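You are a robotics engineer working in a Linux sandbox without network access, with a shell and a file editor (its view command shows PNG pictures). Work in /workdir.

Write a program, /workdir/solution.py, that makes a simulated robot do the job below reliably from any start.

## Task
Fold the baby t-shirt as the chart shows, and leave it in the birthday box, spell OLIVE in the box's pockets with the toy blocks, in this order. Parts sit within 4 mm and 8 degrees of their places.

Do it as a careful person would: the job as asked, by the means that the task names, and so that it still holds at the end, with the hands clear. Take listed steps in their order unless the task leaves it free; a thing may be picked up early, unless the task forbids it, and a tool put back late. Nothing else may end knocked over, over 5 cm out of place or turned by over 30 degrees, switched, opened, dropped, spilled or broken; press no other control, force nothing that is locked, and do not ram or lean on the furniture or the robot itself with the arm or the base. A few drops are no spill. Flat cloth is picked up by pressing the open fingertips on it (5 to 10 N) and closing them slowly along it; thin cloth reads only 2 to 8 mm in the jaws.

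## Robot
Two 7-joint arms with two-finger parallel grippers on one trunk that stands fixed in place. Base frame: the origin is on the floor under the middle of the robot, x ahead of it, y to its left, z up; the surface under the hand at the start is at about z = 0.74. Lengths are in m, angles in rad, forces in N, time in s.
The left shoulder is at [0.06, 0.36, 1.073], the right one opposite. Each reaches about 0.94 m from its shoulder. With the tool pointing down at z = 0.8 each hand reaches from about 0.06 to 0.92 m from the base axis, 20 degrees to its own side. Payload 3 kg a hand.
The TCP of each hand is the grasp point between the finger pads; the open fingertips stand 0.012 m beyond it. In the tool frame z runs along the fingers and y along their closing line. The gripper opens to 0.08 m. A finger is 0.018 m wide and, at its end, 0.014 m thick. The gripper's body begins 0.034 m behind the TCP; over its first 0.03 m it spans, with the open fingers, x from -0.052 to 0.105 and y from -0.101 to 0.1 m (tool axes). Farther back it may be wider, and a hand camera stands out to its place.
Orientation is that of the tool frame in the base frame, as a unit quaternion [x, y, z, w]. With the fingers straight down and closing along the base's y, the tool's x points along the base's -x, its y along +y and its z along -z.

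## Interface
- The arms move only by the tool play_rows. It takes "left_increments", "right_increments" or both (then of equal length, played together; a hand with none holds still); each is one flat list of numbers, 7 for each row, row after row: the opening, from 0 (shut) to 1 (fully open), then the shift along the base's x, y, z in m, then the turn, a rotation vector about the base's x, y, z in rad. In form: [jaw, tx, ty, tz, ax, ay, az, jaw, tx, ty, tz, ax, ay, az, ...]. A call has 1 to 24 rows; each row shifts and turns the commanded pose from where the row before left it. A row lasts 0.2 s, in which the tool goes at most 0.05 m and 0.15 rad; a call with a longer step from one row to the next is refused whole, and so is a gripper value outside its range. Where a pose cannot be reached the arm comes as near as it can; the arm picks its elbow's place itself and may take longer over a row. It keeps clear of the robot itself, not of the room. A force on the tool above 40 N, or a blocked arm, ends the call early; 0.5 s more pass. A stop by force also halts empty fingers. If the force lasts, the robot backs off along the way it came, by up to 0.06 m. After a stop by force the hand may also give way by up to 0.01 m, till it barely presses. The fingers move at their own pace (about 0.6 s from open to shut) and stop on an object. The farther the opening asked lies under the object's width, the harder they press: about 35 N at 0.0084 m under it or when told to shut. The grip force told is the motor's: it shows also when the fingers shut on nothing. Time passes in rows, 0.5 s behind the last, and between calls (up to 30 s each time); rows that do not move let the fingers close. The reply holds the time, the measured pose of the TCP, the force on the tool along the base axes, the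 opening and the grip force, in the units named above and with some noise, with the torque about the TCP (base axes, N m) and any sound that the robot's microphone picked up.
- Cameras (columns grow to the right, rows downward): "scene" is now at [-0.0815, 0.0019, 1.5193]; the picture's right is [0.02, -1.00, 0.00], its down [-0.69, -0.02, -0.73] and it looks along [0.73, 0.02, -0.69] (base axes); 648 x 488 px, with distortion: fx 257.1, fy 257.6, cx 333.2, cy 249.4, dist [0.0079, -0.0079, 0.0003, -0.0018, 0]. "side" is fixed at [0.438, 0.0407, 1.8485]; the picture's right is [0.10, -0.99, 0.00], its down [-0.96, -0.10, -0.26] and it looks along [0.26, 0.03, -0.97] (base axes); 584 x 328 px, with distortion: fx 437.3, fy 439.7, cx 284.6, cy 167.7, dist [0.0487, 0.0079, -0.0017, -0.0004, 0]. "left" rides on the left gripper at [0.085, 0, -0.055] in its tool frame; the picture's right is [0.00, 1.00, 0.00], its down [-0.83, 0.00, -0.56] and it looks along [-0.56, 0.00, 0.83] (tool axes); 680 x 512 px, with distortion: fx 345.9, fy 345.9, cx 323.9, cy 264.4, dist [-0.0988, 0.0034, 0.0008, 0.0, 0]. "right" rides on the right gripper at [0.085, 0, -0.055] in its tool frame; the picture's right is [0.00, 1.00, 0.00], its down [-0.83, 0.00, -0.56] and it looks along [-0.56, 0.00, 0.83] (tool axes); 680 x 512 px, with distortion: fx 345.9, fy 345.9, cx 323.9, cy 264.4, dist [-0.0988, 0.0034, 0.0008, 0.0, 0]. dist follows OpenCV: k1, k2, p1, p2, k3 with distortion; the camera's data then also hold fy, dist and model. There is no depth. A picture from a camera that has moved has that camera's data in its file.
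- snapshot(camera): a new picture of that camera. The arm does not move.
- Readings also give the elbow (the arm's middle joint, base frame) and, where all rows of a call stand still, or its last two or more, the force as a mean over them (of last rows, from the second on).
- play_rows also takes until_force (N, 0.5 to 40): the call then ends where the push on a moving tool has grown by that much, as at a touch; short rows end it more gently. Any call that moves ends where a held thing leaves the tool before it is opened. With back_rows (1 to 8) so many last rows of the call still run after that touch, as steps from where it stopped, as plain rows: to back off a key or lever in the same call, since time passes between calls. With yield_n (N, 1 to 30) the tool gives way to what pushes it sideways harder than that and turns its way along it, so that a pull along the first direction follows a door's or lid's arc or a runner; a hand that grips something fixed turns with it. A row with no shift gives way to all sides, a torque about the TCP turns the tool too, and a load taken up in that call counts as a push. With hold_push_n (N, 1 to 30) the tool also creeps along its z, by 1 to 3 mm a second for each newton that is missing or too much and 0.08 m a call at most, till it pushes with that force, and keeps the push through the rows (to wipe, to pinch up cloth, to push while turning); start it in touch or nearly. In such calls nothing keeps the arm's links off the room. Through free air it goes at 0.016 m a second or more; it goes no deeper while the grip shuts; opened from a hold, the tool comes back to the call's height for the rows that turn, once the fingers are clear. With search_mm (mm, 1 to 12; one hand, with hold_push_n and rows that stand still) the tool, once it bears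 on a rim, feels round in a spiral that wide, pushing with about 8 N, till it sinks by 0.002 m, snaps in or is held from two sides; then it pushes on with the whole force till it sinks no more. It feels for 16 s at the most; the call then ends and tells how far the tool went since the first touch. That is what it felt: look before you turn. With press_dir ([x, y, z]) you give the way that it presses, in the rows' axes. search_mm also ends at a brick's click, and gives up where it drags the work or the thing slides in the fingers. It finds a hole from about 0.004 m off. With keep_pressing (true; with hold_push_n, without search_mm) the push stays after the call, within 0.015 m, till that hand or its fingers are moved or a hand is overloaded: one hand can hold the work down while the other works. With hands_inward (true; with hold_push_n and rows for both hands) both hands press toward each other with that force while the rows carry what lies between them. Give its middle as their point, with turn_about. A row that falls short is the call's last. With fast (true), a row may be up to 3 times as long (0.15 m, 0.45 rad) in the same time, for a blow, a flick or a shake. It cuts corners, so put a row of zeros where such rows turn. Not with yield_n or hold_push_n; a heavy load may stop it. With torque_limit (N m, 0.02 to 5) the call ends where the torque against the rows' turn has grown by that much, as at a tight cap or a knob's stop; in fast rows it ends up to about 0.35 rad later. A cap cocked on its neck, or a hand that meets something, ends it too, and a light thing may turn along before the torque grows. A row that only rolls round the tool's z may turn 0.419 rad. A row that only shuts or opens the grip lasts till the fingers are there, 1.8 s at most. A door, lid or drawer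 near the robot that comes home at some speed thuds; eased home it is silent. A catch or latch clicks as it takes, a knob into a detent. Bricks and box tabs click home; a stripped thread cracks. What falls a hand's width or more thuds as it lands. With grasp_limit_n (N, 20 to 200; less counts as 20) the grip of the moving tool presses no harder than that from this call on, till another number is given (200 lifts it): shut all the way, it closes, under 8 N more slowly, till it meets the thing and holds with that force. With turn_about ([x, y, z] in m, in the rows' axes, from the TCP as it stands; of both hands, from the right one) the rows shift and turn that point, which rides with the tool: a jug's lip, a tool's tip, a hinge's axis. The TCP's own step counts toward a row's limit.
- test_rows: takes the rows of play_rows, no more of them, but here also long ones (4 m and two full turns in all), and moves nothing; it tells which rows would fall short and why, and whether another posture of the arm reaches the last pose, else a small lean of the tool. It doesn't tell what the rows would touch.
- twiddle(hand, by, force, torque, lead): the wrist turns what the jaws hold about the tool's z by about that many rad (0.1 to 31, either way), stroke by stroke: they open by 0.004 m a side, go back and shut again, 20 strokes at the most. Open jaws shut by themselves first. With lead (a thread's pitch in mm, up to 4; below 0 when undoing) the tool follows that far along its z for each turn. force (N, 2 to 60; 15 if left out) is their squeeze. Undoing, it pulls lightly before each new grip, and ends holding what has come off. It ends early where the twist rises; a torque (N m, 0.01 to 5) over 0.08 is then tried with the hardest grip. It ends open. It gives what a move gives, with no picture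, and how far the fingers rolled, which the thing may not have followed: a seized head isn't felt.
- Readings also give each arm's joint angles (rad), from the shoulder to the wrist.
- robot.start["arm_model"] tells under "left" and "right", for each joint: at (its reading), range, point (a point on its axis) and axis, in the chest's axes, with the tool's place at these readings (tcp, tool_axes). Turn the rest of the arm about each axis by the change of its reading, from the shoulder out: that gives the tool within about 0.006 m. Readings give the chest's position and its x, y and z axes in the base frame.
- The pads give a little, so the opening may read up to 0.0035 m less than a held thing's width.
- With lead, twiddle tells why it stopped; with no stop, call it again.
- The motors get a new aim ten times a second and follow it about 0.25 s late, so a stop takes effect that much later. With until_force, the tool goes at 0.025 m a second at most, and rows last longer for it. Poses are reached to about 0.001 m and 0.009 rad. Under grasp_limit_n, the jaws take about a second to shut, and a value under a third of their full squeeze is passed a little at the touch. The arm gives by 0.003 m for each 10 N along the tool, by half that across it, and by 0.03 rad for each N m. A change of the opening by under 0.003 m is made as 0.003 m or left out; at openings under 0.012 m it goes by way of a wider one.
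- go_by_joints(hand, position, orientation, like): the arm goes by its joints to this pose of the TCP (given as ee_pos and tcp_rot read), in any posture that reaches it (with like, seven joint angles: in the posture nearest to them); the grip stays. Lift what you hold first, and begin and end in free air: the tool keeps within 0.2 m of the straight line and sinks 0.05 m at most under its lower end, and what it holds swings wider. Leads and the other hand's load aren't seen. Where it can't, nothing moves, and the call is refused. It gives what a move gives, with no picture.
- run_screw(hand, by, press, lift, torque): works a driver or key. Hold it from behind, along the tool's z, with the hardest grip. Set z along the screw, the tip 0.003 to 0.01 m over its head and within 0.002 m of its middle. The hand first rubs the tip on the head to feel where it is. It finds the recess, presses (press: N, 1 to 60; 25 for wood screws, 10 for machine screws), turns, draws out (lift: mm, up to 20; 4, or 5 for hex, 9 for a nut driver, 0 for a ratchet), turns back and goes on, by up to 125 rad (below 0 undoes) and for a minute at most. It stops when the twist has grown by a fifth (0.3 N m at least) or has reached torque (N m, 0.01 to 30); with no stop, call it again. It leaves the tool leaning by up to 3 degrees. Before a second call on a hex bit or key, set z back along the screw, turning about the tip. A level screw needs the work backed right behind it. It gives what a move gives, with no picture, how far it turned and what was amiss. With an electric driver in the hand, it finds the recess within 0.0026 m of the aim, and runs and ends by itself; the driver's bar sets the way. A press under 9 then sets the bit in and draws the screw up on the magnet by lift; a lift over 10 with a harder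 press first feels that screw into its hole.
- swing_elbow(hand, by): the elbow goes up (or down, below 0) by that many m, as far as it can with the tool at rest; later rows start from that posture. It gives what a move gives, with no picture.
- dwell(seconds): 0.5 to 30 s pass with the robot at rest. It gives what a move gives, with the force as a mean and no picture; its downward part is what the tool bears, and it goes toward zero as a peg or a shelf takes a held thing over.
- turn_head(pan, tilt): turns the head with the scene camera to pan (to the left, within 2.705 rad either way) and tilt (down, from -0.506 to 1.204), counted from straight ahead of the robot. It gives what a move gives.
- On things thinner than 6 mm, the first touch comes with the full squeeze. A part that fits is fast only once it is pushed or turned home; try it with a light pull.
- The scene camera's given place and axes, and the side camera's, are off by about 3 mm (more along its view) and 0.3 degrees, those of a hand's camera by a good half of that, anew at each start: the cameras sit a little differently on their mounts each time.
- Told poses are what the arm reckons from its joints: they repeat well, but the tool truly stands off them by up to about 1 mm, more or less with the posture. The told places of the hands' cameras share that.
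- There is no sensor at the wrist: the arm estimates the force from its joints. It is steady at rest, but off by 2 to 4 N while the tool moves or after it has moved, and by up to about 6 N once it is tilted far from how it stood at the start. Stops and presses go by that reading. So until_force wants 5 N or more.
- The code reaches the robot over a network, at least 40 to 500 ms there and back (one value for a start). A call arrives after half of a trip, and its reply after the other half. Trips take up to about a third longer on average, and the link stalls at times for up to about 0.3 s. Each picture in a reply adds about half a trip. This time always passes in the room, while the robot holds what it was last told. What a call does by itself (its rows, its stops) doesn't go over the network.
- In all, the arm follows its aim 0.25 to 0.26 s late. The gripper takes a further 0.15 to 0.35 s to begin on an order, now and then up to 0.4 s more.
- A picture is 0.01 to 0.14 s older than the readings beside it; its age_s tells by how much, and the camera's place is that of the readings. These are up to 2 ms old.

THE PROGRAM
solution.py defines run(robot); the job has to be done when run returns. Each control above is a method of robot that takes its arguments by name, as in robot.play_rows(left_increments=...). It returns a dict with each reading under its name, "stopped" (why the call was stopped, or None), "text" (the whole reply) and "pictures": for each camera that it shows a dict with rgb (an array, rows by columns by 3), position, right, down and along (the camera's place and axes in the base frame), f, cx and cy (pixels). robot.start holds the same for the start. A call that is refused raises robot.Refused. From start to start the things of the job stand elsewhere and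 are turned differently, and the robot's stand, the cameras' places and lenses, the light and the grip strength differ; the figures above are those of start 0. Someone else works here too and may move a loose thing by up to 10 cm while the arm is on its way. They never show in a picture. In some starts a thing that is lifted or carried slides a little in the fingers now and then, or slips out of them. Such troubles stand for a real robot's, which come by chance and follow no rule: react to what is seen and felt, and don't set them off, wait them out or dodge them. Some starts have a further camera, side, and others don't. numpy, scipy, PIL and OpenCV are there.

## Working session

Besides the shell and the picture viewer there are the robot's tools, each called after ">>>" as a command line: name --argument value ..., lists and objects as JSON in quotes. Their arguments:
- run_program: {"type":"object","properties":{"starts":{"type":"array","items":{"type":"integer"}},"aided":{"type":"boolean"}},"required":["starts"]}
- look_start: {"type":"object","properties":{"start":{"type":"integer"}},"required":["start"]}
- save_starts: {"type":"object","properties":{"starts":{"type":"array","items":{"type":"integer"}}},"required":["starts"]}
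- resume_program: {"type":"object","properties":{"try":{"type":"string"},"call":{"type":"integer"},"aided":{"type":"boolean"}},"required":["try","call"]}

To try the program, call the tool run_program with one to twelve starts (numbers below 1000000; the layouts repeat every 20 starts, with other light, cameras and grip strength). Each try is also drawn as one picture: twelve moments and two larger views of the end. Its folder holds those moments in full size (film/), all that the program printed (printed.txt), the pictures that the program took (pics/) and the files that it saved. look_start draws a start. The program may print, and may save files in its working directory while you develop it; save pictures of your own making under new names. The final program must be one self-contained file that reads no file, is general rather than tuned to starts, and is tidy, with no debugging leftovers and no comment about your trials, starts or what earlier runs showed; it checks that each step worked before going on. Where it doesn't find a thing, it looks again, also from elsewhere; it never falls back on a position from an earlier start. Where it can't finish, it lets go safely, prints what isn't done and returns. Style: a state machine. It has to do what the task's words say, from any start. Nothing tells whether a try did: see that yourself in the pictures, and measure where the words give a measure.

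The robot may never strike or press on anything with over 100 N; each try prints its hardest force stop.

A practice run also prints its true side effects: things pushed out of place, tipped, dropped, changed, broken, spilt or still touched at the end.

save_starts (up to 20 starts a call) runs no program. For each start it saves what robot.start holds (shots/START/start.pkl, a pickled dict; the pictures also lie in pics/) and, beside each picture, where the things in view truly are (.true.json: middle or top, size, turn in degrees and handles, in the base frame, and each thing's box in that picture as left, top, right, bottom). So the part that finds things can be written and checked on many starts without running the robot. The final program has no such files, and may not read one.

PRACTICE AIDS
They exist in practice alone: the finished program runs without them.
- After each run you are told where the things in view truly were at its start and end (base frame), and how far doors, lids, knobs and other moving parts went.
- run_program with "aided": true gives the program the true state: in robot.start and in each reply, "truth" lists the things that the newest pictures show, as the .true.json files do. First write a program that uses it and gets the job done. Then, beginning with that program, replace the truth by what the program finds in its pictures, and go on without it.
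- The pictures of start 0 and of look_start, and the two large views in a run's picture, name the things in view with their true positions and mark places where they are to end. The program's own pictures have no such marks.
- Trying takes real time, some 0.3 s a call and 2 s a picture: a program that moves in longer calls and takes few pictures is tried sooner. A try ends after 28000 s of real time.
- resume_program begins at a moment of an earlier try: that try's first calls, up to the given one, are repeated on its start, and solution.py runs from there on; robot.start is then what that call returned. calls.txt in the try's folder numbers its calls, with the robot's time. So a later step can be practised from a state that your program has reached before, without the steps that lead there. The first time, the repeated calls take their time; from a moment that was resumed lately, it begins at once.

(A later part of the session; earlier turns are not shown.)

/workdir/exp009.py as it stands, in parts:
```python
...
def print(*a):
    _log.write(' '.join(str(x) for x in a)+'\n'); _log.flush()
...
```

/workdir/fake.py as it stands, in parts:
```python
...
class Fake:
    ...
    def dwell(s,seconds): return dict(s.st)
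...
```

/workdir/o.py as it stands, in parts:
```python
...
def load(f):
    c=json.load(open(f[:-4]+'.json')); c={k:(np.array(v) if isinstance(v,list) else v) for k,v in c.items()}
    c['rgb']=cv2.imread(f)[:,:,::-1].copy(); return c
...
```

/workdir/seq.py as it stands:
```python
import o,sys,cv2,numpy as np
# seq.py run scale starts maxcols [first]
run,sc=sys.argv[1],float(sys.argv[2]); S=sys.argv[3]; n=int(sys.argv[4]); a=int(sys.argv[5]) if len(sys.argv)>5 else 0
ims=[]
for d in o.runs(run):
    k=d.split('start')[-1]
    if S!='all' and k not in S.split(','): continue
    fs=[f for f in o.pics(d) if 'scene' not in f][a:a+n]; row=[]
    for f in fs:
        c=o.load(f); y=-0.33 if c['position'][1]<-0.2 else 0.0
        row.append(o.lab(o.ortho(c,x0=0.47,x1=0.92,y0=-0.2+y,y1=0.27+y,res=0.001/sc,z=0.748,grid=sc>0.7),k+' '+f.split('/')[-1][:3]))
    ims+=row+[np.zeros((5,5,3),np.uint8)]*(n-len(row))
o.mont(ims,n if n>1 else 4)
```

View /workdir/v/a.png

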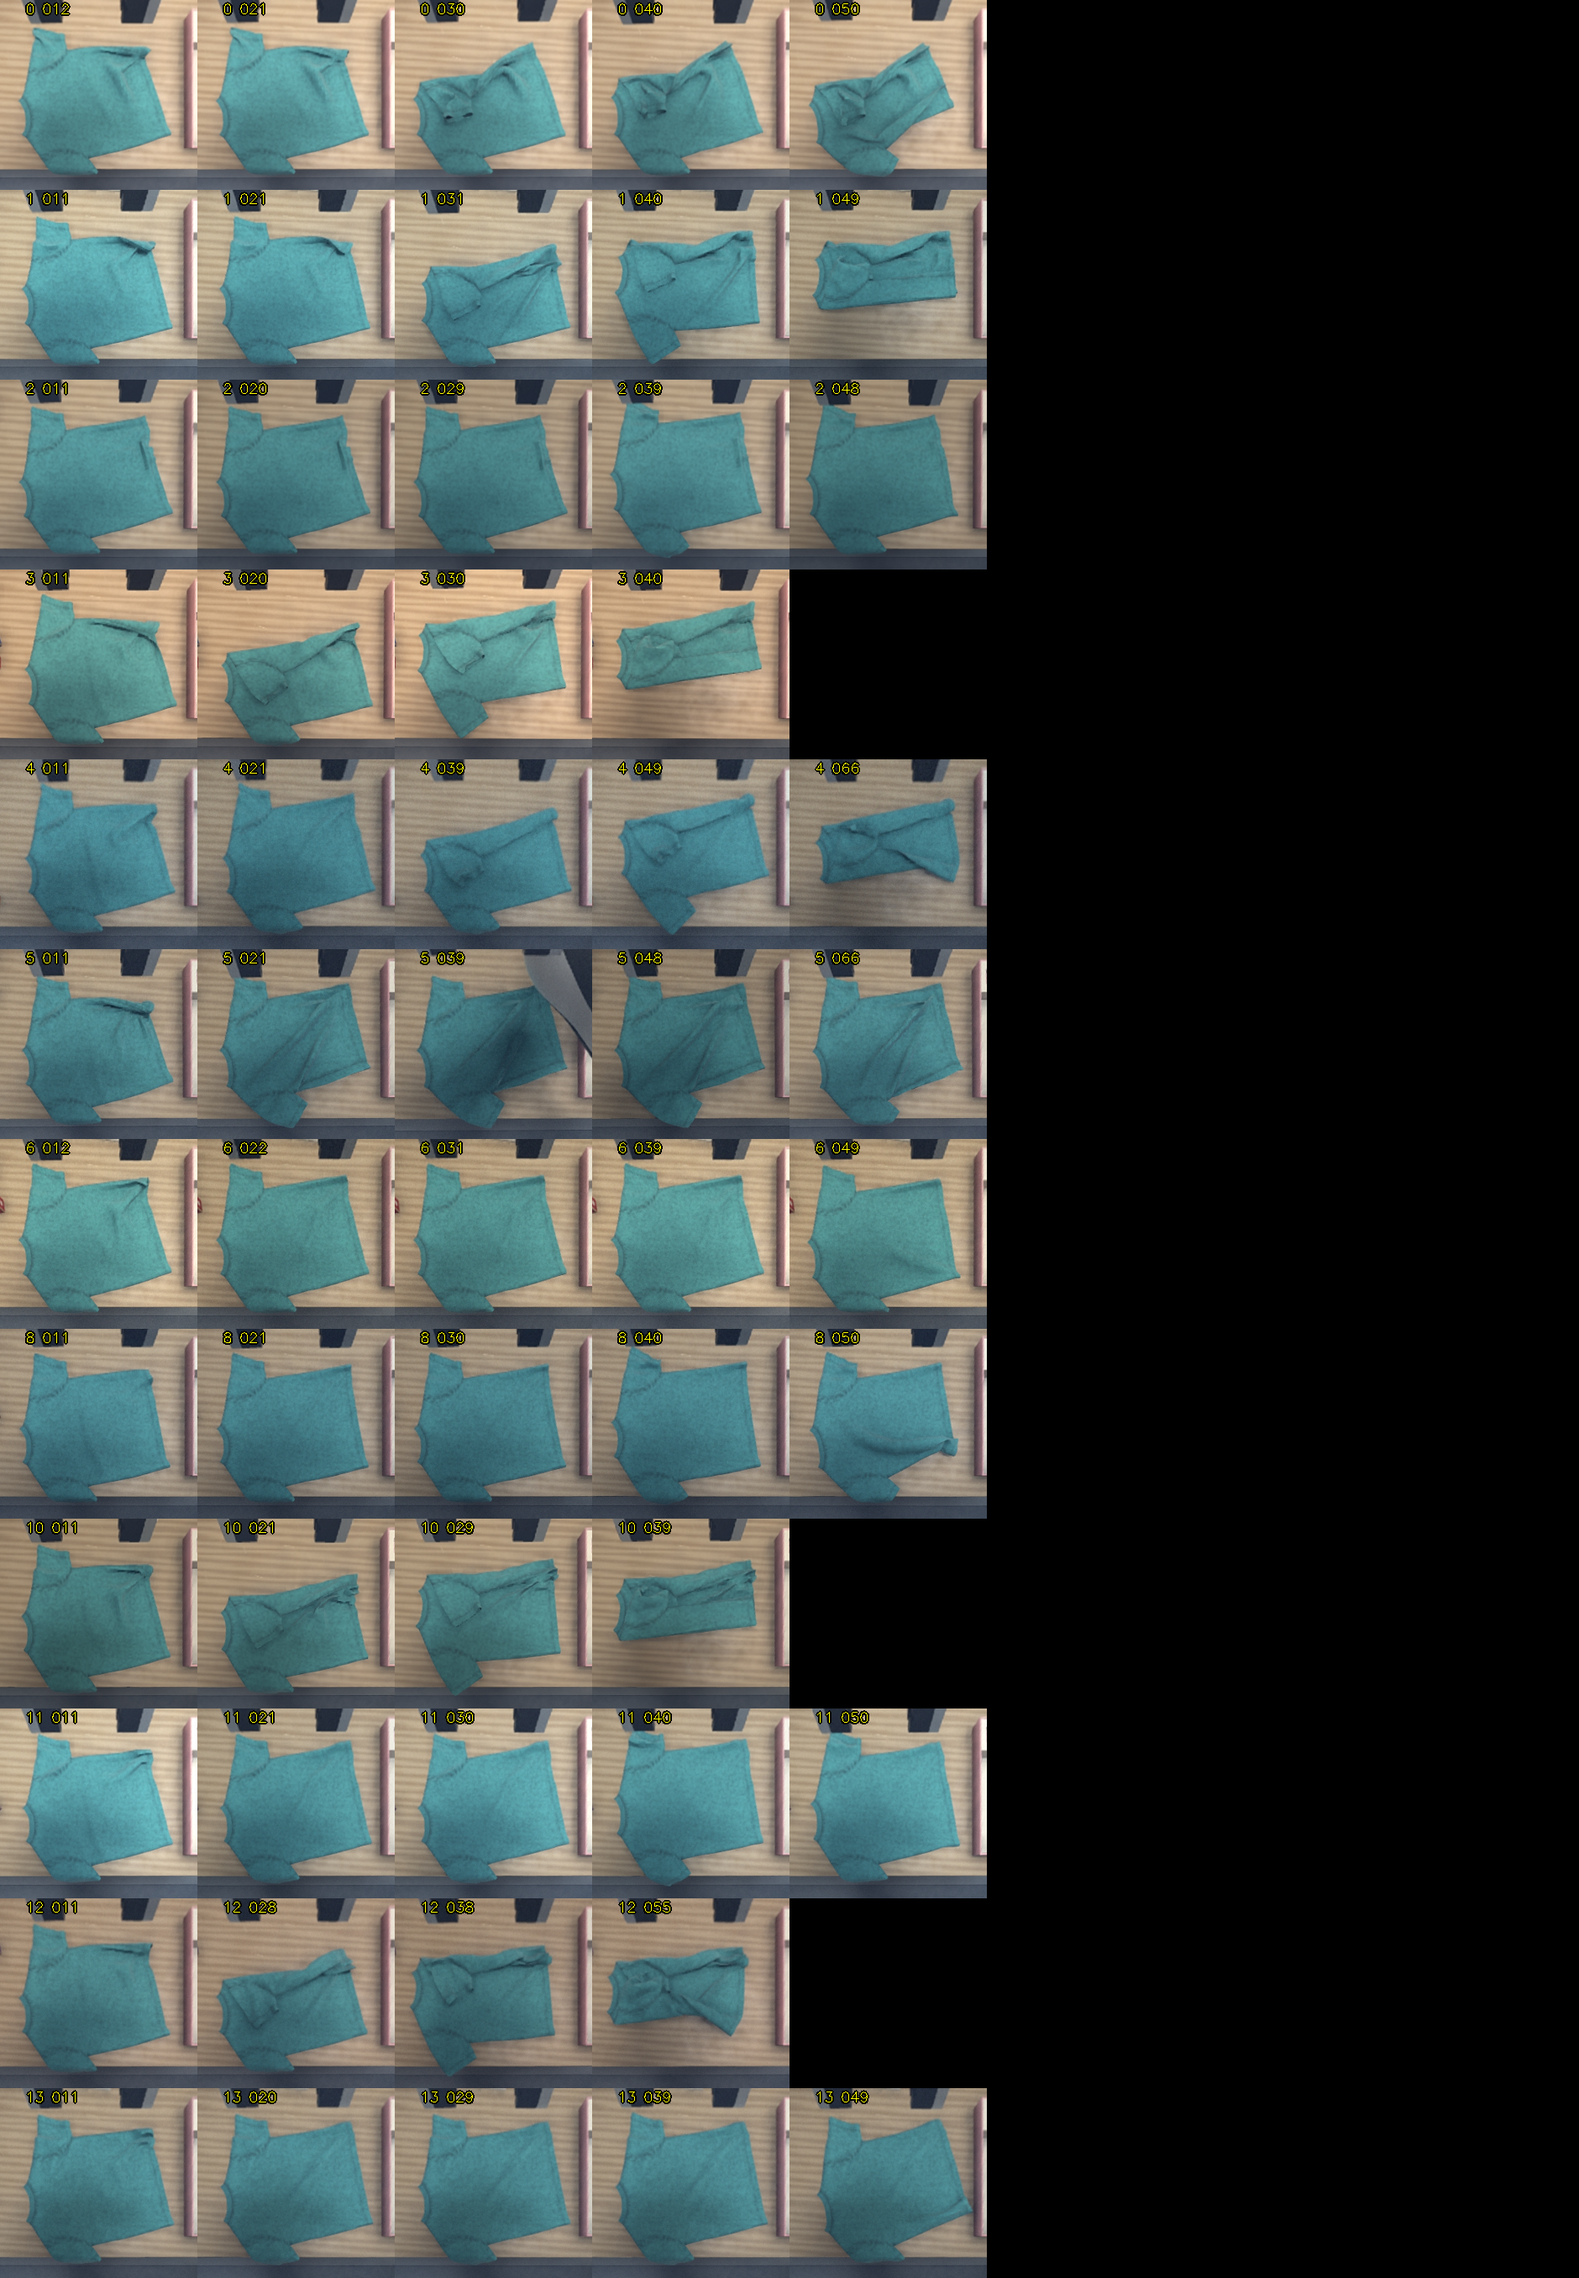

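```bash
cd /workdir; sed -n '/^def spread/,$p' runs/008_start2/solution.py | cut -c1-260; for k in 0 1 2 3 4 5 6 8 10 11 12 13; do head -4 runs/008_start$k/log.txt | cut -c1-200; done
```

```text
def spread(r,d=0.07,sep=0.28,firm=False):
    A=np.array([0.690,0.157]);H=(0.738,0.008)
    r.path(L=[([0.66,0.2,0.88],tool(-90,-10),0.3)],Rr=[([0.68,-0.05,0.88],tool(90,-10),0.3)],step=0.05,astep=0.15)
    pinch(r,{'right':(H,tool(90,-10)),'left':(A,tool(-90,-10))},firm=firm,z0=0.82)
    yl=0.185; yr=yl-sep; QL,QR=tool(-90),tool(90)
    r.path(L=[([0.66,0.17,0.9],QL),([0.56,yl,1.06+d],),([0.45,yl,1.03+d],)],Rr=[([0.66,-0.06,0.9],QR),([0.56,yr,1.06],),([0.45,yr,1.03],)],step=0.05,astep=0.15); r.info('up')
    r.path(L=[([0.45,yl,0.80+d],),([0.47+d,yl,0.785],),([0.82,yl,0.775],),([0.845,yl,0.762],tool(-90,-10))],
           Rr=[([0.45,yr,0.80],),([0.47,yr,0.785],),([0.82-d,yr,0.775],),([0.845-d,yr,0.762],)],step=0.05); r.info('laid')
    drop(r,('left','right'))
def hq(h,n,p,lean=0):
    """closing along n, camera outward, lean (deg) of the wrist toward +n"""
    y=az(n); y=(y+90)%180-90
    yaw=y+(-90 if h=='left' else 90)
    q=reach_tool(h,p,yaw)
    return Rot.from_rotvec(np.radians(lean)*np.array([-n[1],n[0],0]))*q
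def fold(r,G,n,c=0.1,lean=0,zend=0.768,N=8,step=0.03,op=0.3):
    """G: {hand:(grasp,target)}; n outward"""
    pinch(r,{h:(G[h][0],hq(h,n,[*G[h][0],0.76])) for h in G},op=op)
    W={h:[] for h in G}
    for i in range(1,N+1):
        t=np.pi*i/N
        for h,(p,g) in G.items():
            m=(p+g)/2; e=(p-g)/2; d=np.linalg.norm(e); k=1-c*np.sin(t)
            P=[*(m+e*k*np.cos(t)),0.7565+(zend-0.7565)*i/N+d*k*np.sin(t)]
            W[h].append((P,hq(h,n,P,-lean*i/N)))
    r.path(**two(W),step=step); r.info('folded',G)
    r.play({h:[[0.25,0,0,0,0,0,0]]+[[0.25,*(-0.004*n),0.008,0,0,0]]+[[0.25,0,0,0.04,0,0,0]]*2 for h in G})
def edge_line(P,n,lo=0.1,hi=0.9):
    """line through the outline's side that faces n; returns point, outward normal"""
    for it in range(2):
        t=np.array([-n[1],n[0]]); s=P@t; a,b=s.min(),s.max(); pts=[]
        for x in np.linspace(a+lo*(b-a),a+hi*(b-a),25):
            Q=P[np.abs(s-x)<0.002]; pts.append(ext(Q,n))
        pts=np.array(pts); k=np.polyfit(pts@t,pts@n,1); n=unit(n-k[0]*t)
    return pts.mean(0),n
V={0:dict(),1:dict(c=0.3),2:dict(lean=22),3:dict(tidy=0),4:dict(seq='SH'),5:dict(seq='HS'),6:dict(sl=0.012,s4='press'),8:dict(hu=0.035),
   10:dict(tidy=0,lean=22,c=0.2,s4='press'),11:dict(lean=22,c=0.0,hu=0.035),12:dict(tidy=0,seq='SH',lean=22),13:dict(c=0.2,sl=0.05,firm=True,w=0.07)}
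def run(robot):
    r=R(robot); k=sid(robot); t0=time.time()
    o=dict(c=0.1,lean=0,tidy=1,seq='',sl=0.03,hu=0.014,s4='pinch',firm=False,w=0.078); o.update(V[k]); print('exp',k,o)
    spread(r,firm=o['firm'])
    P=look(r)
    t=r.shirt(); h1,h2=np.array(t['own_corners'][0][:2]),np.array(t['own_corners'][1][:2]); nk=np.array(t['neck'][:2])
    u=rot2(unit(nk-h2),19.2); v=rot2(u,-90)
    if o['tidy']:
        goal=h2+0.238*v; p=h1+0.008*u-0.004*v; g=goal+0.008*u-0.004*v
        r.path(L=[([0.6,0.3,1.0],tool(-45))],Rr=[([*p,0.85],hq('right',v,[*p,0.85]))],step=0.05,astep=0.15)
        pinch(r,{'right':(p,hq('right',v,[*p,0.76]))},op=0.25)
        r.via('right',[([*p,0.81],),([*(p+g)/2,0.79],),([*g,0.765],hq('right',v,[*g,0.77]))],step=0.04); r.info('pulled',['right'])
        drop(r,['right'])
        P=look(r)
        t=r.shirt(); h1,h2=np.array(t['own_corners'][0][:2]),np.array(t['own_corners'][1][:2]); nk=np.array(t['neck'][:2])
        u=rot2(unit(nk-h2),19.2); v=rot2(u,-90)
    def side(P,n,m,hem,ideal):
        Q=P[(P-nk)@u>-0.2]
        up=ext(Q,n+0.5*u); lo=ext(Q,n-0.5*u); print('sleeve',up,lo,'hem',hem)
        if np.linalg.norm(up-lo)<0.04: lo=up-0.07*u-0.03*n
        e=unit(lo-up); nn=rot2(e,90); nn=nn*np.sign(nn@n)
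        s=up+o['sl']*e-0.008*nn
        mir=lambda p:p-2*((p-m)@n)*n
        off=o['hu']*u-0.008*n
        G={'left':(s,mir(s)),'right':(hem+off,mir(ideal+off))}; print('G',G)
        if not o['seq']:
            r.path(**two({h:[([*G[h][0],0.86],hq(h,n,[*G[h][0],0.86]))] for h in G}),step=0.05,astep=0.15)
            fold(r,G,n,c=o['c'],lean=o['lean'])
        else:
            for ch in o['seq']:
                h={'S':'left','H':'right'}[ch]
                r.go(h,[*G[h][0],0.86],hq(h,n,[*G[h][0],0.86]),step=0.05,astep=0.15)
                fold(r,{h:G[h]},n,c=o['c'],lean=o['lean'])
                r.snap('scene')
    side(P,v,nk+o['w']*v,h1,h2+0.24*v)
    P=look(r)
    m,v=edge_line(P,v); u=rot2(v,90); print('edge',m,v)
    s=P@u; a,b=s.min(),s.max(); on=lambda x:m+(x-m@u)*u
    W={'left':on(b-0.08)-0.012*v,'right':on(a+0.05)-0.012*v}
    sh=0.53-min(np.array(t['neck'][:2])[0]-0.2,P[:,0].min()); sh=min(sh,0.085); print('shift',sh)
    if o['s4']=='press': W={h:p-0.008*v for h,p in W.items()}
    r.path(**two({h:[([*W[h],0.86],hq(h,v,[*W[h],0.86]))] for h in W}),step=0.05,astep=0.15)
    if o['s4']=='pinch':
        pinch(r,{h:(W[h],hq(h,v,[*W[h],0.76])) for h in W},op=0.35,z=0.76)
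        r.path(**two({h:[([*W[h],0.764],),([*(W[h]+[sh,0]),0.764],hq(h,v,[*(W[h]+[sh,0]),0.764]))] for h in W}),step=0.02); r.info('shifted')
    else:
        r.path(**two({h:[([*W[h],0.775],None,0.1),([*W[h],0.762],)] for h in W})); r.info('down')
        r.play({h:[[0.1]+[0]*6]*2+[[0.1,sh/6,0,0,0,0,0]]*6 for h in W},hold_push_n=4); r.info('shifted')
    drop(r,['left','right'],0.3)
    P=look(r)
    m,v=edge_line(P,v); u=rot2(v,90); print('edge',m,v)
    t=r.shirt(); h2=np.array(t['own_corners'][1][:2]); nk=np.array(t['neck'][:2])
    side(P,-v,m-0.153*v,h2,h2)
    look(r)
    print('real',time.time()-t0)
exp 0 {'c': 0.1, 'lean': 0, 'tidy': 1, 'seq': '', 'sl': 0.03, 'hu': 0.014, 's4': 'pinch', 'firm': False, 'w': 0.078}
[down] t=5.1 stop=None r [0.738, 0.0088, 0.7576] w 0.0238 F [0.2, -0.6, 1.2] g 0.1 | l [0.6909, 0.1578, 0.7574] w 0.0242 F [-1.0, -1.0, 0.2] g 0.0
[shut] t=11.0 stop=None r [0.7383, 0.0089, 0.7557] w 0.0055 F [-1.1, -0.2, 3.8] g 5.5 | l [0.6907, 0.1571, 0.756] w 0.0017 F [-1.3, -1.1, 4.0] g 35.0
[up] t=14.4 stop=None l [0.4489, 0.1846, 1.0963] w 0.0017 F [1.3, -1.6, -0.5] g 35.2 | r [0.4495, -0.0952, 1.0277] w 0.0054 F [0.7, 0.4, 1.7] g 5.1
exp 1 {'c': 0.3, 'lean': 0, 'tidy': 1, 'seq': '', 'sl': 0.03, 'hu': 0.014, 's4': 'pinch', 'firm': False, 'w': 0.078}
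[down] t=5.1 stop=None r [0.7377, 0.0085, 0.7575] w 0.0237 F [-0.8, -0.8, 1.3] g 0.0 | l [0.6898, 0.1568, 0.7579] w 0.0237 F [0.0, 0.2, 2.4] g 0.0
[shut] t=6.7 stop=None r [0.738, 0.0081, 0.7561] w 0.0029 F [-1.3, -0.9, 4.5] g 40.0 | l [0.6898, 0.1568, 0.757] w 0.0017 F [0.6, -0.8, 3.5] g 40.0
[up] t=10.3 stop=None l [0.4495, 0.1846, 1.0997] w 0.0017 F [0.4, -1.5, 0.7] g 40.4 | r [0.4496, -0.0946, 1.0288] w 0.0029 F [-1.1, 1.3, 0.6] g 40.0
exp 2 {'c': 0.1, 'lean': 22, 'tidy': 1, 'seq': '', 'sl': 0.03, 'hu': 0.014, 's4': 'pinch', 'firm': False, 'w': 0.078}
[down] t=4.8 stop=None r [0.7386, 0.0078, 0.757] w 0.0238 F [-0.1, -0.3, 2.9] g 0.0 | l [0.6898, 0.1571, 0.7564] w 0.0238 F [-0.3, 1.9, 0.3] g 0.1
[shut] t=10.6 stop=None r [0.7385, 0.0079, 0.7568] w 0.0038 F [-0.7, 0.0, 4.3] g 8.2 | l [0.6898, 0.157, 0.7556] w 0.0018 F [0.0, 0.9, 3.2] g 29.2
[up] t=13.9 stop=None l [0.45, 0.1852, 1.0972] w 0.0018 F [0.8, -1.1, -0.4] g 29.3 | r [0.4492, -0.0951, 1.0297] w 0.0038 F [0.1, 0.7, 1.5] g 8.3
exp 3 {'c': 0.1, 'lean': 0, 'tidy': 0, 'seq': '', 'sl': 0.03, 'hu': 0.014, 's4': 'pinch', 'firm': False, 'w': 0.078}
[down] t=4.9 stop=None r [0.7376, 0.0081, 0.7569] w 0.0243 F [0.7, 2.4, 2.6] g 0.1 | l [0.69, 0.1564, 0.7574] w 0.0239 F [-0.4, 0.3, 1.0] g 0.0
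[shut] t=6.8 stop=None r [0.7379, 0.0081, 0.7565] w 0.0034 F [0.5, 2.3, 4.2] g 27.5 | l [0.69, 0.1562, 0.7566] w 0.0019 F [-0.6, 1.7, 3.4] g 28.1
[up] t=10.3 stop=None l [0.449, 0.1847, 1.0973] w 0.0019 F [-0.4, -0.4, 0.4] g 28.1 | r [0.4488, -0.0948, 1.0292] w 0.0034 F [0.7, 2.3, 1.4] g 28.4
exp 4 {'c': 0.1, 'lean': 0, 'tidy': 1, 'seq': 'SH', 'sl': 0.03, 'hu': 0.014, 's4': 'pinch', 'firm': False, 'w': 0.078}
[down] t=5.2 stop=None r [0.7372, 0.0086, 0.7573] w 0.0242 F [0.0, -0.9, 1.5] g 0.1 | l [0.69, 0.1566, 0.7572] w 0.0234 F [-2.1, -0.7, 1.4] g 0.1
[shut] t=7.8 stop=None r [0.7368, 0.0087, 0.7564] w 0.0035 F [-0.1, -1.7, 3.6] g 22.2 | l [0.6903, 0.1568, 0.7568] w 0.002 F [-1.4, -0.7, 4.6] g 22.2
[up] t=12.2 stop=None l [0.4498, 0.1842, 1.0978] w 0.002 F [-1.2, -1.6, -1.1] g 21.9 | r [0.451, -0.0948, 1.0294] w 0.0035 F [-3.3, 1.1, 0.2] g 22.3
exp 5 {'c': 0.1, 'lean': 0, 'tidy': 1, 'seq': 'HS', 'sl': 0.03, 'hu': 0.014, 's4': 'pinch', 'firm': False, 'w': 0.078}
[down] t=4.8 stop=None r [0.7377, 0.0081, 0.7574] w 0.0239 F [0.3, 0.3, 1.0] g 0.1 | l [0.6897, 0.1575, 0.7567] w 0.0239 F [-1.8, 0.9, -0.2] g 0.1
[shut] t=10.6 stop=None r [0.7379, 0.0085, 0.7556] w 0.0052 F [0.0, 0.0, 3.7] g 3.5 | l [0.6893, 0.1565, 0.7553] w 0.0018 F [-3.6, 1.2, 2.8] g 22.6
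[up] t=14.0 stop=None l [0.4496, 0.1852, 1.0989] w 0.0018 F [-0.5, -0.2, -2.2] g 22.2 | r [0.4493, -0.0942, 1.0276] w 0.0034 F [1.3, 2.2, 1.7] g 21.7
exp 6 {'c': 0.1, 'lean': 0, 'tidy': 1, 'seq': '', 'sl': 0.012, 'hu': 0.014, 's4': 'press', 'firm': False, 'w': 0.078}
[down] t=5.3 stop=None r [0.738, 0.0081, 0.7564] w 0.0237 F [-0.1, -2.1, 2.1] g 0.0 | l [0.6904, 0.1565, 0.7559] w 0.0244 F [0.1, 0.5, 2.0] g 0.0
[shut] t=11.5 stop=None r [0.7377, 0.0081, 0.7559] w 0.0052 F [-0.5, -2.2, 3.7] g 8.3 | l [0.6904, 0.1565, 0.7556] w 0.0016 F [0.3, 0.2, 4.1] g 43.9
[up] t=15.9 stop=None l [0.4495, 0.1852, 1.0993] w 0.0016 F [0.2, -0.8, -0.1] g 43.9 | r [0.4513, -0.0948, 1.0282] w 0.0052 F [0.1, -1.8, 1.0] g 8.2
exp 8 {'c': 0.1, 'lean': 0, 'tidy': 1, 'seq': '', 'sl': 0.03, 'hu': 0.035, 's4': 'pinch', 'firm': False, 'w': 0.078}
[down] t=5.0 stop=None r [0.7374, 0.0081, 0.7569] w 0.0237 F [0.6, -0.2, 2.9] g 0.1 | l [0.6905, 0.1561, 0.7568] w 0.0241 F [2.0, -4.1, 0.1] g 0.1
[shut] t=11.1 stop=None r [0.7375, 0.008, 0.7568] w 0.0052 F [-0.6, -0.7, 3.8] g 3.0 | l [0.6907, 0.1565, 0.7562] w 0.0019 F [2.2, -2.6, 4.3] g 23.4
[up] t=15.4 stop=None l [0.4502, 0.1842, 1.0962] w 0.0019 F [0.3, -2.4, -0.2] g 23.0 | r [0.4496, -0.0948, 1.0286] w 0.0048 F [0.7, 1.2, -0.2] g 1.8
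exp 10 {'c': 0.2, 'lean': 22, 'tidy': 0, 'seq': '', 'sl': 0.03, 'hu': 0.014, 's4': 'press', 'firm': False, 'w': 0.078}
[down] t=5.0 stop=None r [0.7376, 0.0076, 0.7573] w 0.0238 F [1.7, 0.4, 1.6] g 0.1 | l [0.6897, 0.156, 0.7567] w 0.0241 F [-0.8, 0.8, 0.6] g 0.0
[shut] t=11.1 stop=None r [0.7381, 0.0078, 0.7564] w 0.0054 F [1.3, 0.3, 4.1] g 6.1 | l [0.69, 0.1563, 0.7554] w 0.0017 F [-1.0, 0.5, 3.7] g 37.1
[up] t=15.3 stop=None l [0.4505, 0.1843, 1.0988] w 0.0017 F [-0.8, -0.5, -0.5] g 37.1 | r [0.4499, -0.0946, 1.0281] w 0.0054 F [1.8, 1.6, 0.3] g 7.0
exp 11 {'c': 0.0, 'lean': 22, 'tidy': 1, 'seq': '', 'sl': 0.03, 'hu': 0.035, 's4': 'pinch', 'firm': False, 'w': 0.078}
[down] t=5.0 stop=None r [0.7376, 0.0076, 0.7564] w 0.024 F [1.5, 1.3, 4.1] g 0.1 | l [0.6903, 0.1564, 0.757] w 0.024 F [0.0, -3.0, -0.8] g 0.0
[shut] t=7.5 stop=None r [0.7384, 0.0075, 0.7564] w 0.003 F [0.0, 1.2, 4.3] g 37.5 | l [0.6909, 0.1558, 0.7562] w 0.0016 F [-1.6, -2.5, 3.3] g 36.9
[up] t=11.1 stop=None l [0.4485, 0.1853, 1.0966] w 0.0016 F [-0.8, -3.5, -0.9] g 36.9 | r [0.4489, -0.0947, 1.029] w 0.003 F [-0.6, 2.8, 3.2] g 36.8
exp 12 {'c': 0.1, 'lean': 22, 'tidy': 0, 'seq': 'SH', 'sl': 0.03, 'hu': 0.014, 's4': 'pinch', 'firm': False, 'w': 0.078}
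[down] t=4.8 stop=None r [0.7375, 0.0085, 0.7567] w 0.0242 F [-2.0, 2.7, 2.9] g 0.1 | l [0.6901, 0.1573, 0.757] w 0.0238 F [0.2, 0.8, 0.1] g 0.1
[shut] t=10.6 stop=None r [0.7373, 0.0083, 0.756] w 0.0055 F [-2.3, 2.8, 4.6] g 4.5 | l [0.6905, 0.1571, 0.7562] w 0.0016 F [0.4, 0.9, 3.9] g 32.8
[up] t=14.5 stop=None l [0.4494, 0.1846, 1.0987] w 0.0016 F [-1.1, -0.4, -0.5] g 32.5 | r [0.4506, -0.0943, 1.0294] w 0.0055 F [-1.4, 2.2, 1.1] g 4.3
exp 13 {'c': 0.2, 'lean': 0, 'tidy': 1, 'seq': '', 'sl': 0.05, 'hu': 0.014, 's4': 'pinch', 'firm': True, 'w': 0.07}
[down] t=4.8 stop=None r [0.7375, 0.0079, 0.7569] w 0.0238 F [-1.3, 0.1, 2.6] g 0.1 | l [0.6901, 0.1571, 0.7568] w 0.0241 F [1.0, 0.7, -0.2] g 0.1
[shut] t=6.9 stop=None r [0.7371, 0.0079, 0.7561] w 0.0032 F [-1.3, 0.3, 4.0] g 32.7 | l [0.6903, 0.1561, 0.7554] w 0.0017 F [0.7, 0.4, 4.8] g 32.7
[up] t=10.9 stop=None l [0.4501, 0.1857, 1.0968] w 0.0017 F [0.8, 0.0, -0.7] g 33.1 | r [0.4498, -0.095, 1.0291] w 0.0032 F [0.5, 0.8, 0.8] g 33.1
```

```bash
cd /workdir; python3 seq.py 009 1.0 all 1; cp v/a.png v/b.png; python3 - <<'E'
import o,glob,cv2
ims=[]
for f in glob.glob('runs/00[3-6]*/pics/*_[lr]*.png'):
    c=o.load(f)
    p=c['position']
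    if 0.6<p[0]<0.85 and -0.1<p[1]<0.2 and p[2]<1.03: print(f,p.round(3))
E
```

```text
runs/004_start3/pics/007_right.png [0.684 0.026 0.897]
runs/004_start5/pics/007_right.png [0.689 0.018 0.913]
runs/004_start1/pics/007_right.png [0.658 0.012 0.81 ]
runs/003_start0/pics/018_right.png [ 0.707 -0.019  0.936]
runs/003_start0/pics/011_right.png [ 0.71  -0.029  0.958]
runs/003_start0/pics/006_left.png [0.624 0.15  0.813]
runs/006_start3/pics/014_right.png [ 0.724 -0.097  0.898]
runs/004_start4/pics/007_right.png [0.605 0.131 0.808]
runs/004_start2/pics/007_right.png [ 0.699 -0.002  0.909]
runs/006_start8/pics/014_right.png [ 0.752 -0.032  0.894]
```

View /workdir/v/b.png

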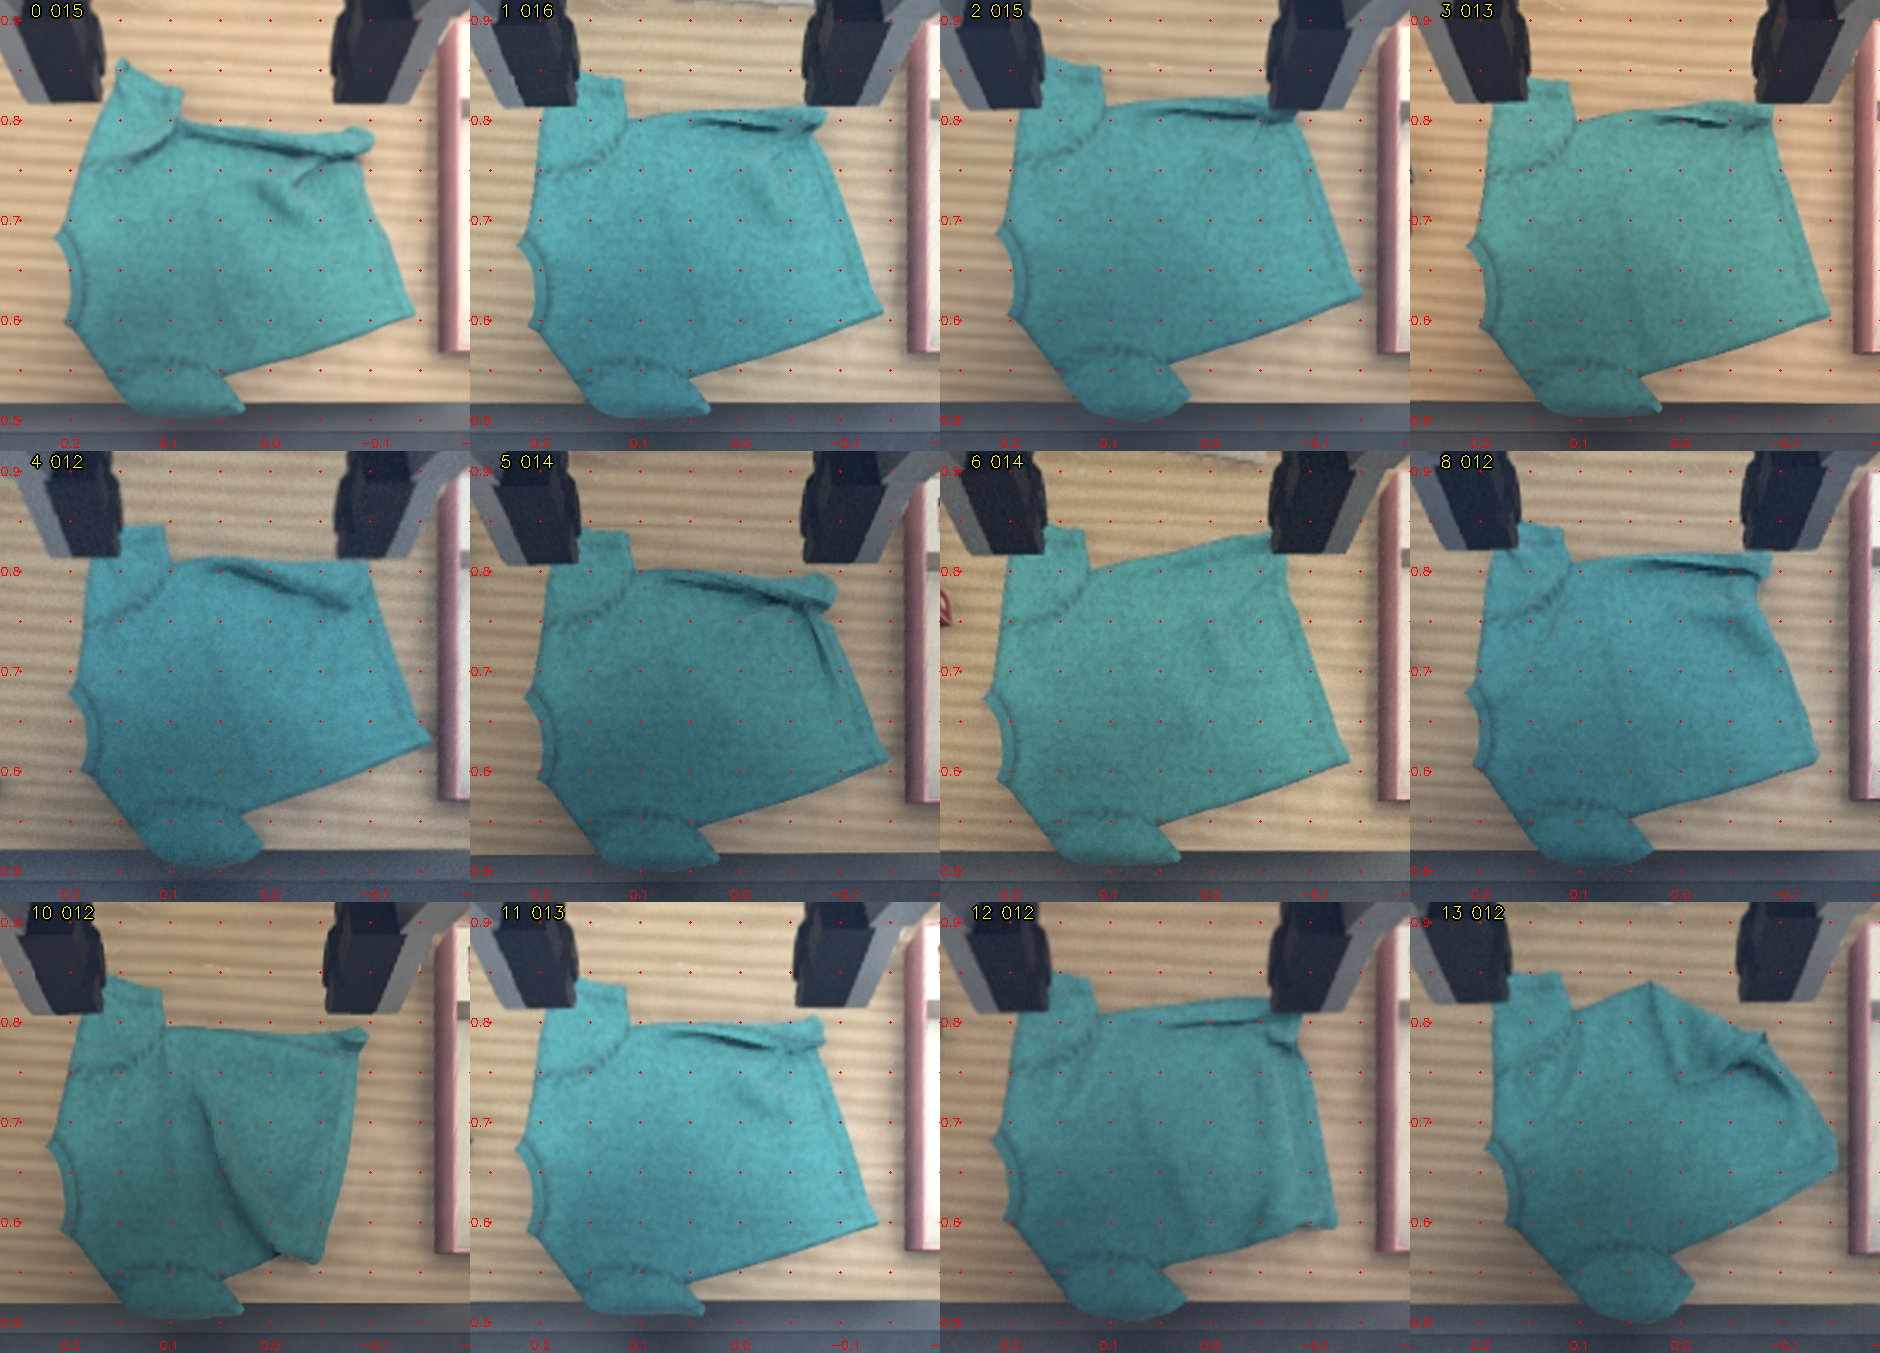

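```bash
cd /workdir; cp solution.py exp010.py; cat > solution.py <<'E'
import time
def run(robot):
    t=time.time()
    for i in range(3): robot.dwell(seconds=3)
    print('real',round(t%10000,1),round(time.time()%10000,1))
E
```

```text
(no output)
```

>>> run_program --starts '[0]' --aided true

```text
start 0: the program ran to its end; ended at 12 s after 3 calls; force stops 0; side effects: none; picture: runs/011_start0/film.png
truly, at the start (base frame, m): birthday box top [0.69, -0.3, 0.744], turned -90.0 degrees; baby t-shirt middle [0.769, 0.098, 0.761], its own corners (two of the hem, then the upper outer ends) [[0.739, 0.003, 0.742], [0.78, 0.033, 0.762], [0.884, 0.055, 0.743], [0.702, 0.172, 0.741]], the middle of its top edge [0.86, 0.1, 0.748], 27% lying open; red toy block middle [0.803, 0.412, 0.756], turned -82.0 degrees; orange toy block middle [0.664, 0.36, 0.756], turned -122.0 degrees; green toy block middle [0.767, 0.355, 0.756], turned -94.0 degrees; blue toy block middle [0.732, 0.478, 0.756], turned -71.0 degrees; purple toy block middle [0.638, 0.447, 0.756], turned -115.0 degrees; birthday box middle [0.725, -0.3, 0.757], turned -90.0 degrees; folding chart middle [1.048, -0.005, 0.873], turned -86.0 degrees
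truly, at the end (base frame, m): birthday box top [0.69, -0.3, 0.744], turned -90.0 degrees; baby t-shirt middle [0.769, 0.098, 0.761], its own corners (two of the hem, then the upper outer ends) [[0.739, 0.003, 0.742], [0.78, 0.033, 0.762], [0.884, 0.055, 0.743], [0.702, 0.172, 0.741]], the middle of its top edge [0.86, 0.1, 0.748], 27% lying open; red toy block middle [0.803, 0.412, 0.756], turned -82.0 degrees; orange toy block middle [0.664, 0.36, 0.756], turned -122.0 degrees; green toy block middle [0.767, 0.355, 0.756], turned -94.0 degrees; blue toy block middle [0.732, 0.478, 0.756], turned -71.0 degrees; purple toy block middle [0.638, 0.447, 0.756], turned -115.0 degrees; birthday box middle [0.725, -0.3, 0.757], turned -90.0 degrees; folding chart middle [1.048, -0.005, 0.873], turned -86.0 degrees
real 1232.9 1248.3
```

>>> run_program --starts '[1]' --aided true

```text
start 1: the program ran to its end; ended at 12 s after 3 calls; force stops 0; side effects: none; picture: runs/012_start1/film.png
truly, at the start (base frame, m): birthday box top [0.69, -0.3, 0.744], turned -90.0 degrees; baby t-shirt middle [0.769, 0.097, 0.761], its own corners (two of the hem, then the upper outer ends) [[0.739, 0.002, 0.742], [0.781, 0.033, 0.762], [0.884, 0.055, 0.743], [0.702, 0.171, 0.741]], the middle of its top edge [0.86, 0.099, 0.748], 27% lying open; red toy block middle [0.809, 0.44, 0.756], turned -116.0 degrees; orange toy block middle [0.739, 0.314, 0.756], turned -159.0 degrees; green toy block middle [0.874, 0.474, 0.756], turned -92.0 degrees; blue toy block middle [0.812, 0.368, 0.756], turned -36.0 degrees; purple toy block middle [0.615, 0.444, 0.756], turned -104.0 degrees; birthday box middle [0.725, -0.3, 0.757], turned -90.0 degrees
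truly, at the end (base frame, m): birthday box top [0.69, -0.3, 0.744], turned -90.0 degrees; baby t-shirt middle [0.769, 0.097, 0.761], its own corners (two of the hem, then the upper outer ends) [[0.739, 0.002, 0.742], [0.781, 0.033, 0.762], [0.884, 0.055, 0.743], [0.702, 0.171, 0.741]], the middle of its top edge [0.86, 0.099, 0.748], 27% lying open; red toy block middle [0.809, 0.44, 0.756], turned -116.0 degrees; orange toy block middle [0.739, 0.314, 0.756], turned -159.0 degrees; green toy block middle [0.874, 0.474, 0.756], turned -92.0 degrees; blue toy block middle [0.812, 0.368, 0.756], turned -36.0 degrees; purple toy block middle [0.615, 0.444, 0.756], turned -104.0 degrees; birthday box middle [0.725, -0.3, 0.757], turned -90.0 degrees
real 1329.2 1342.8
```

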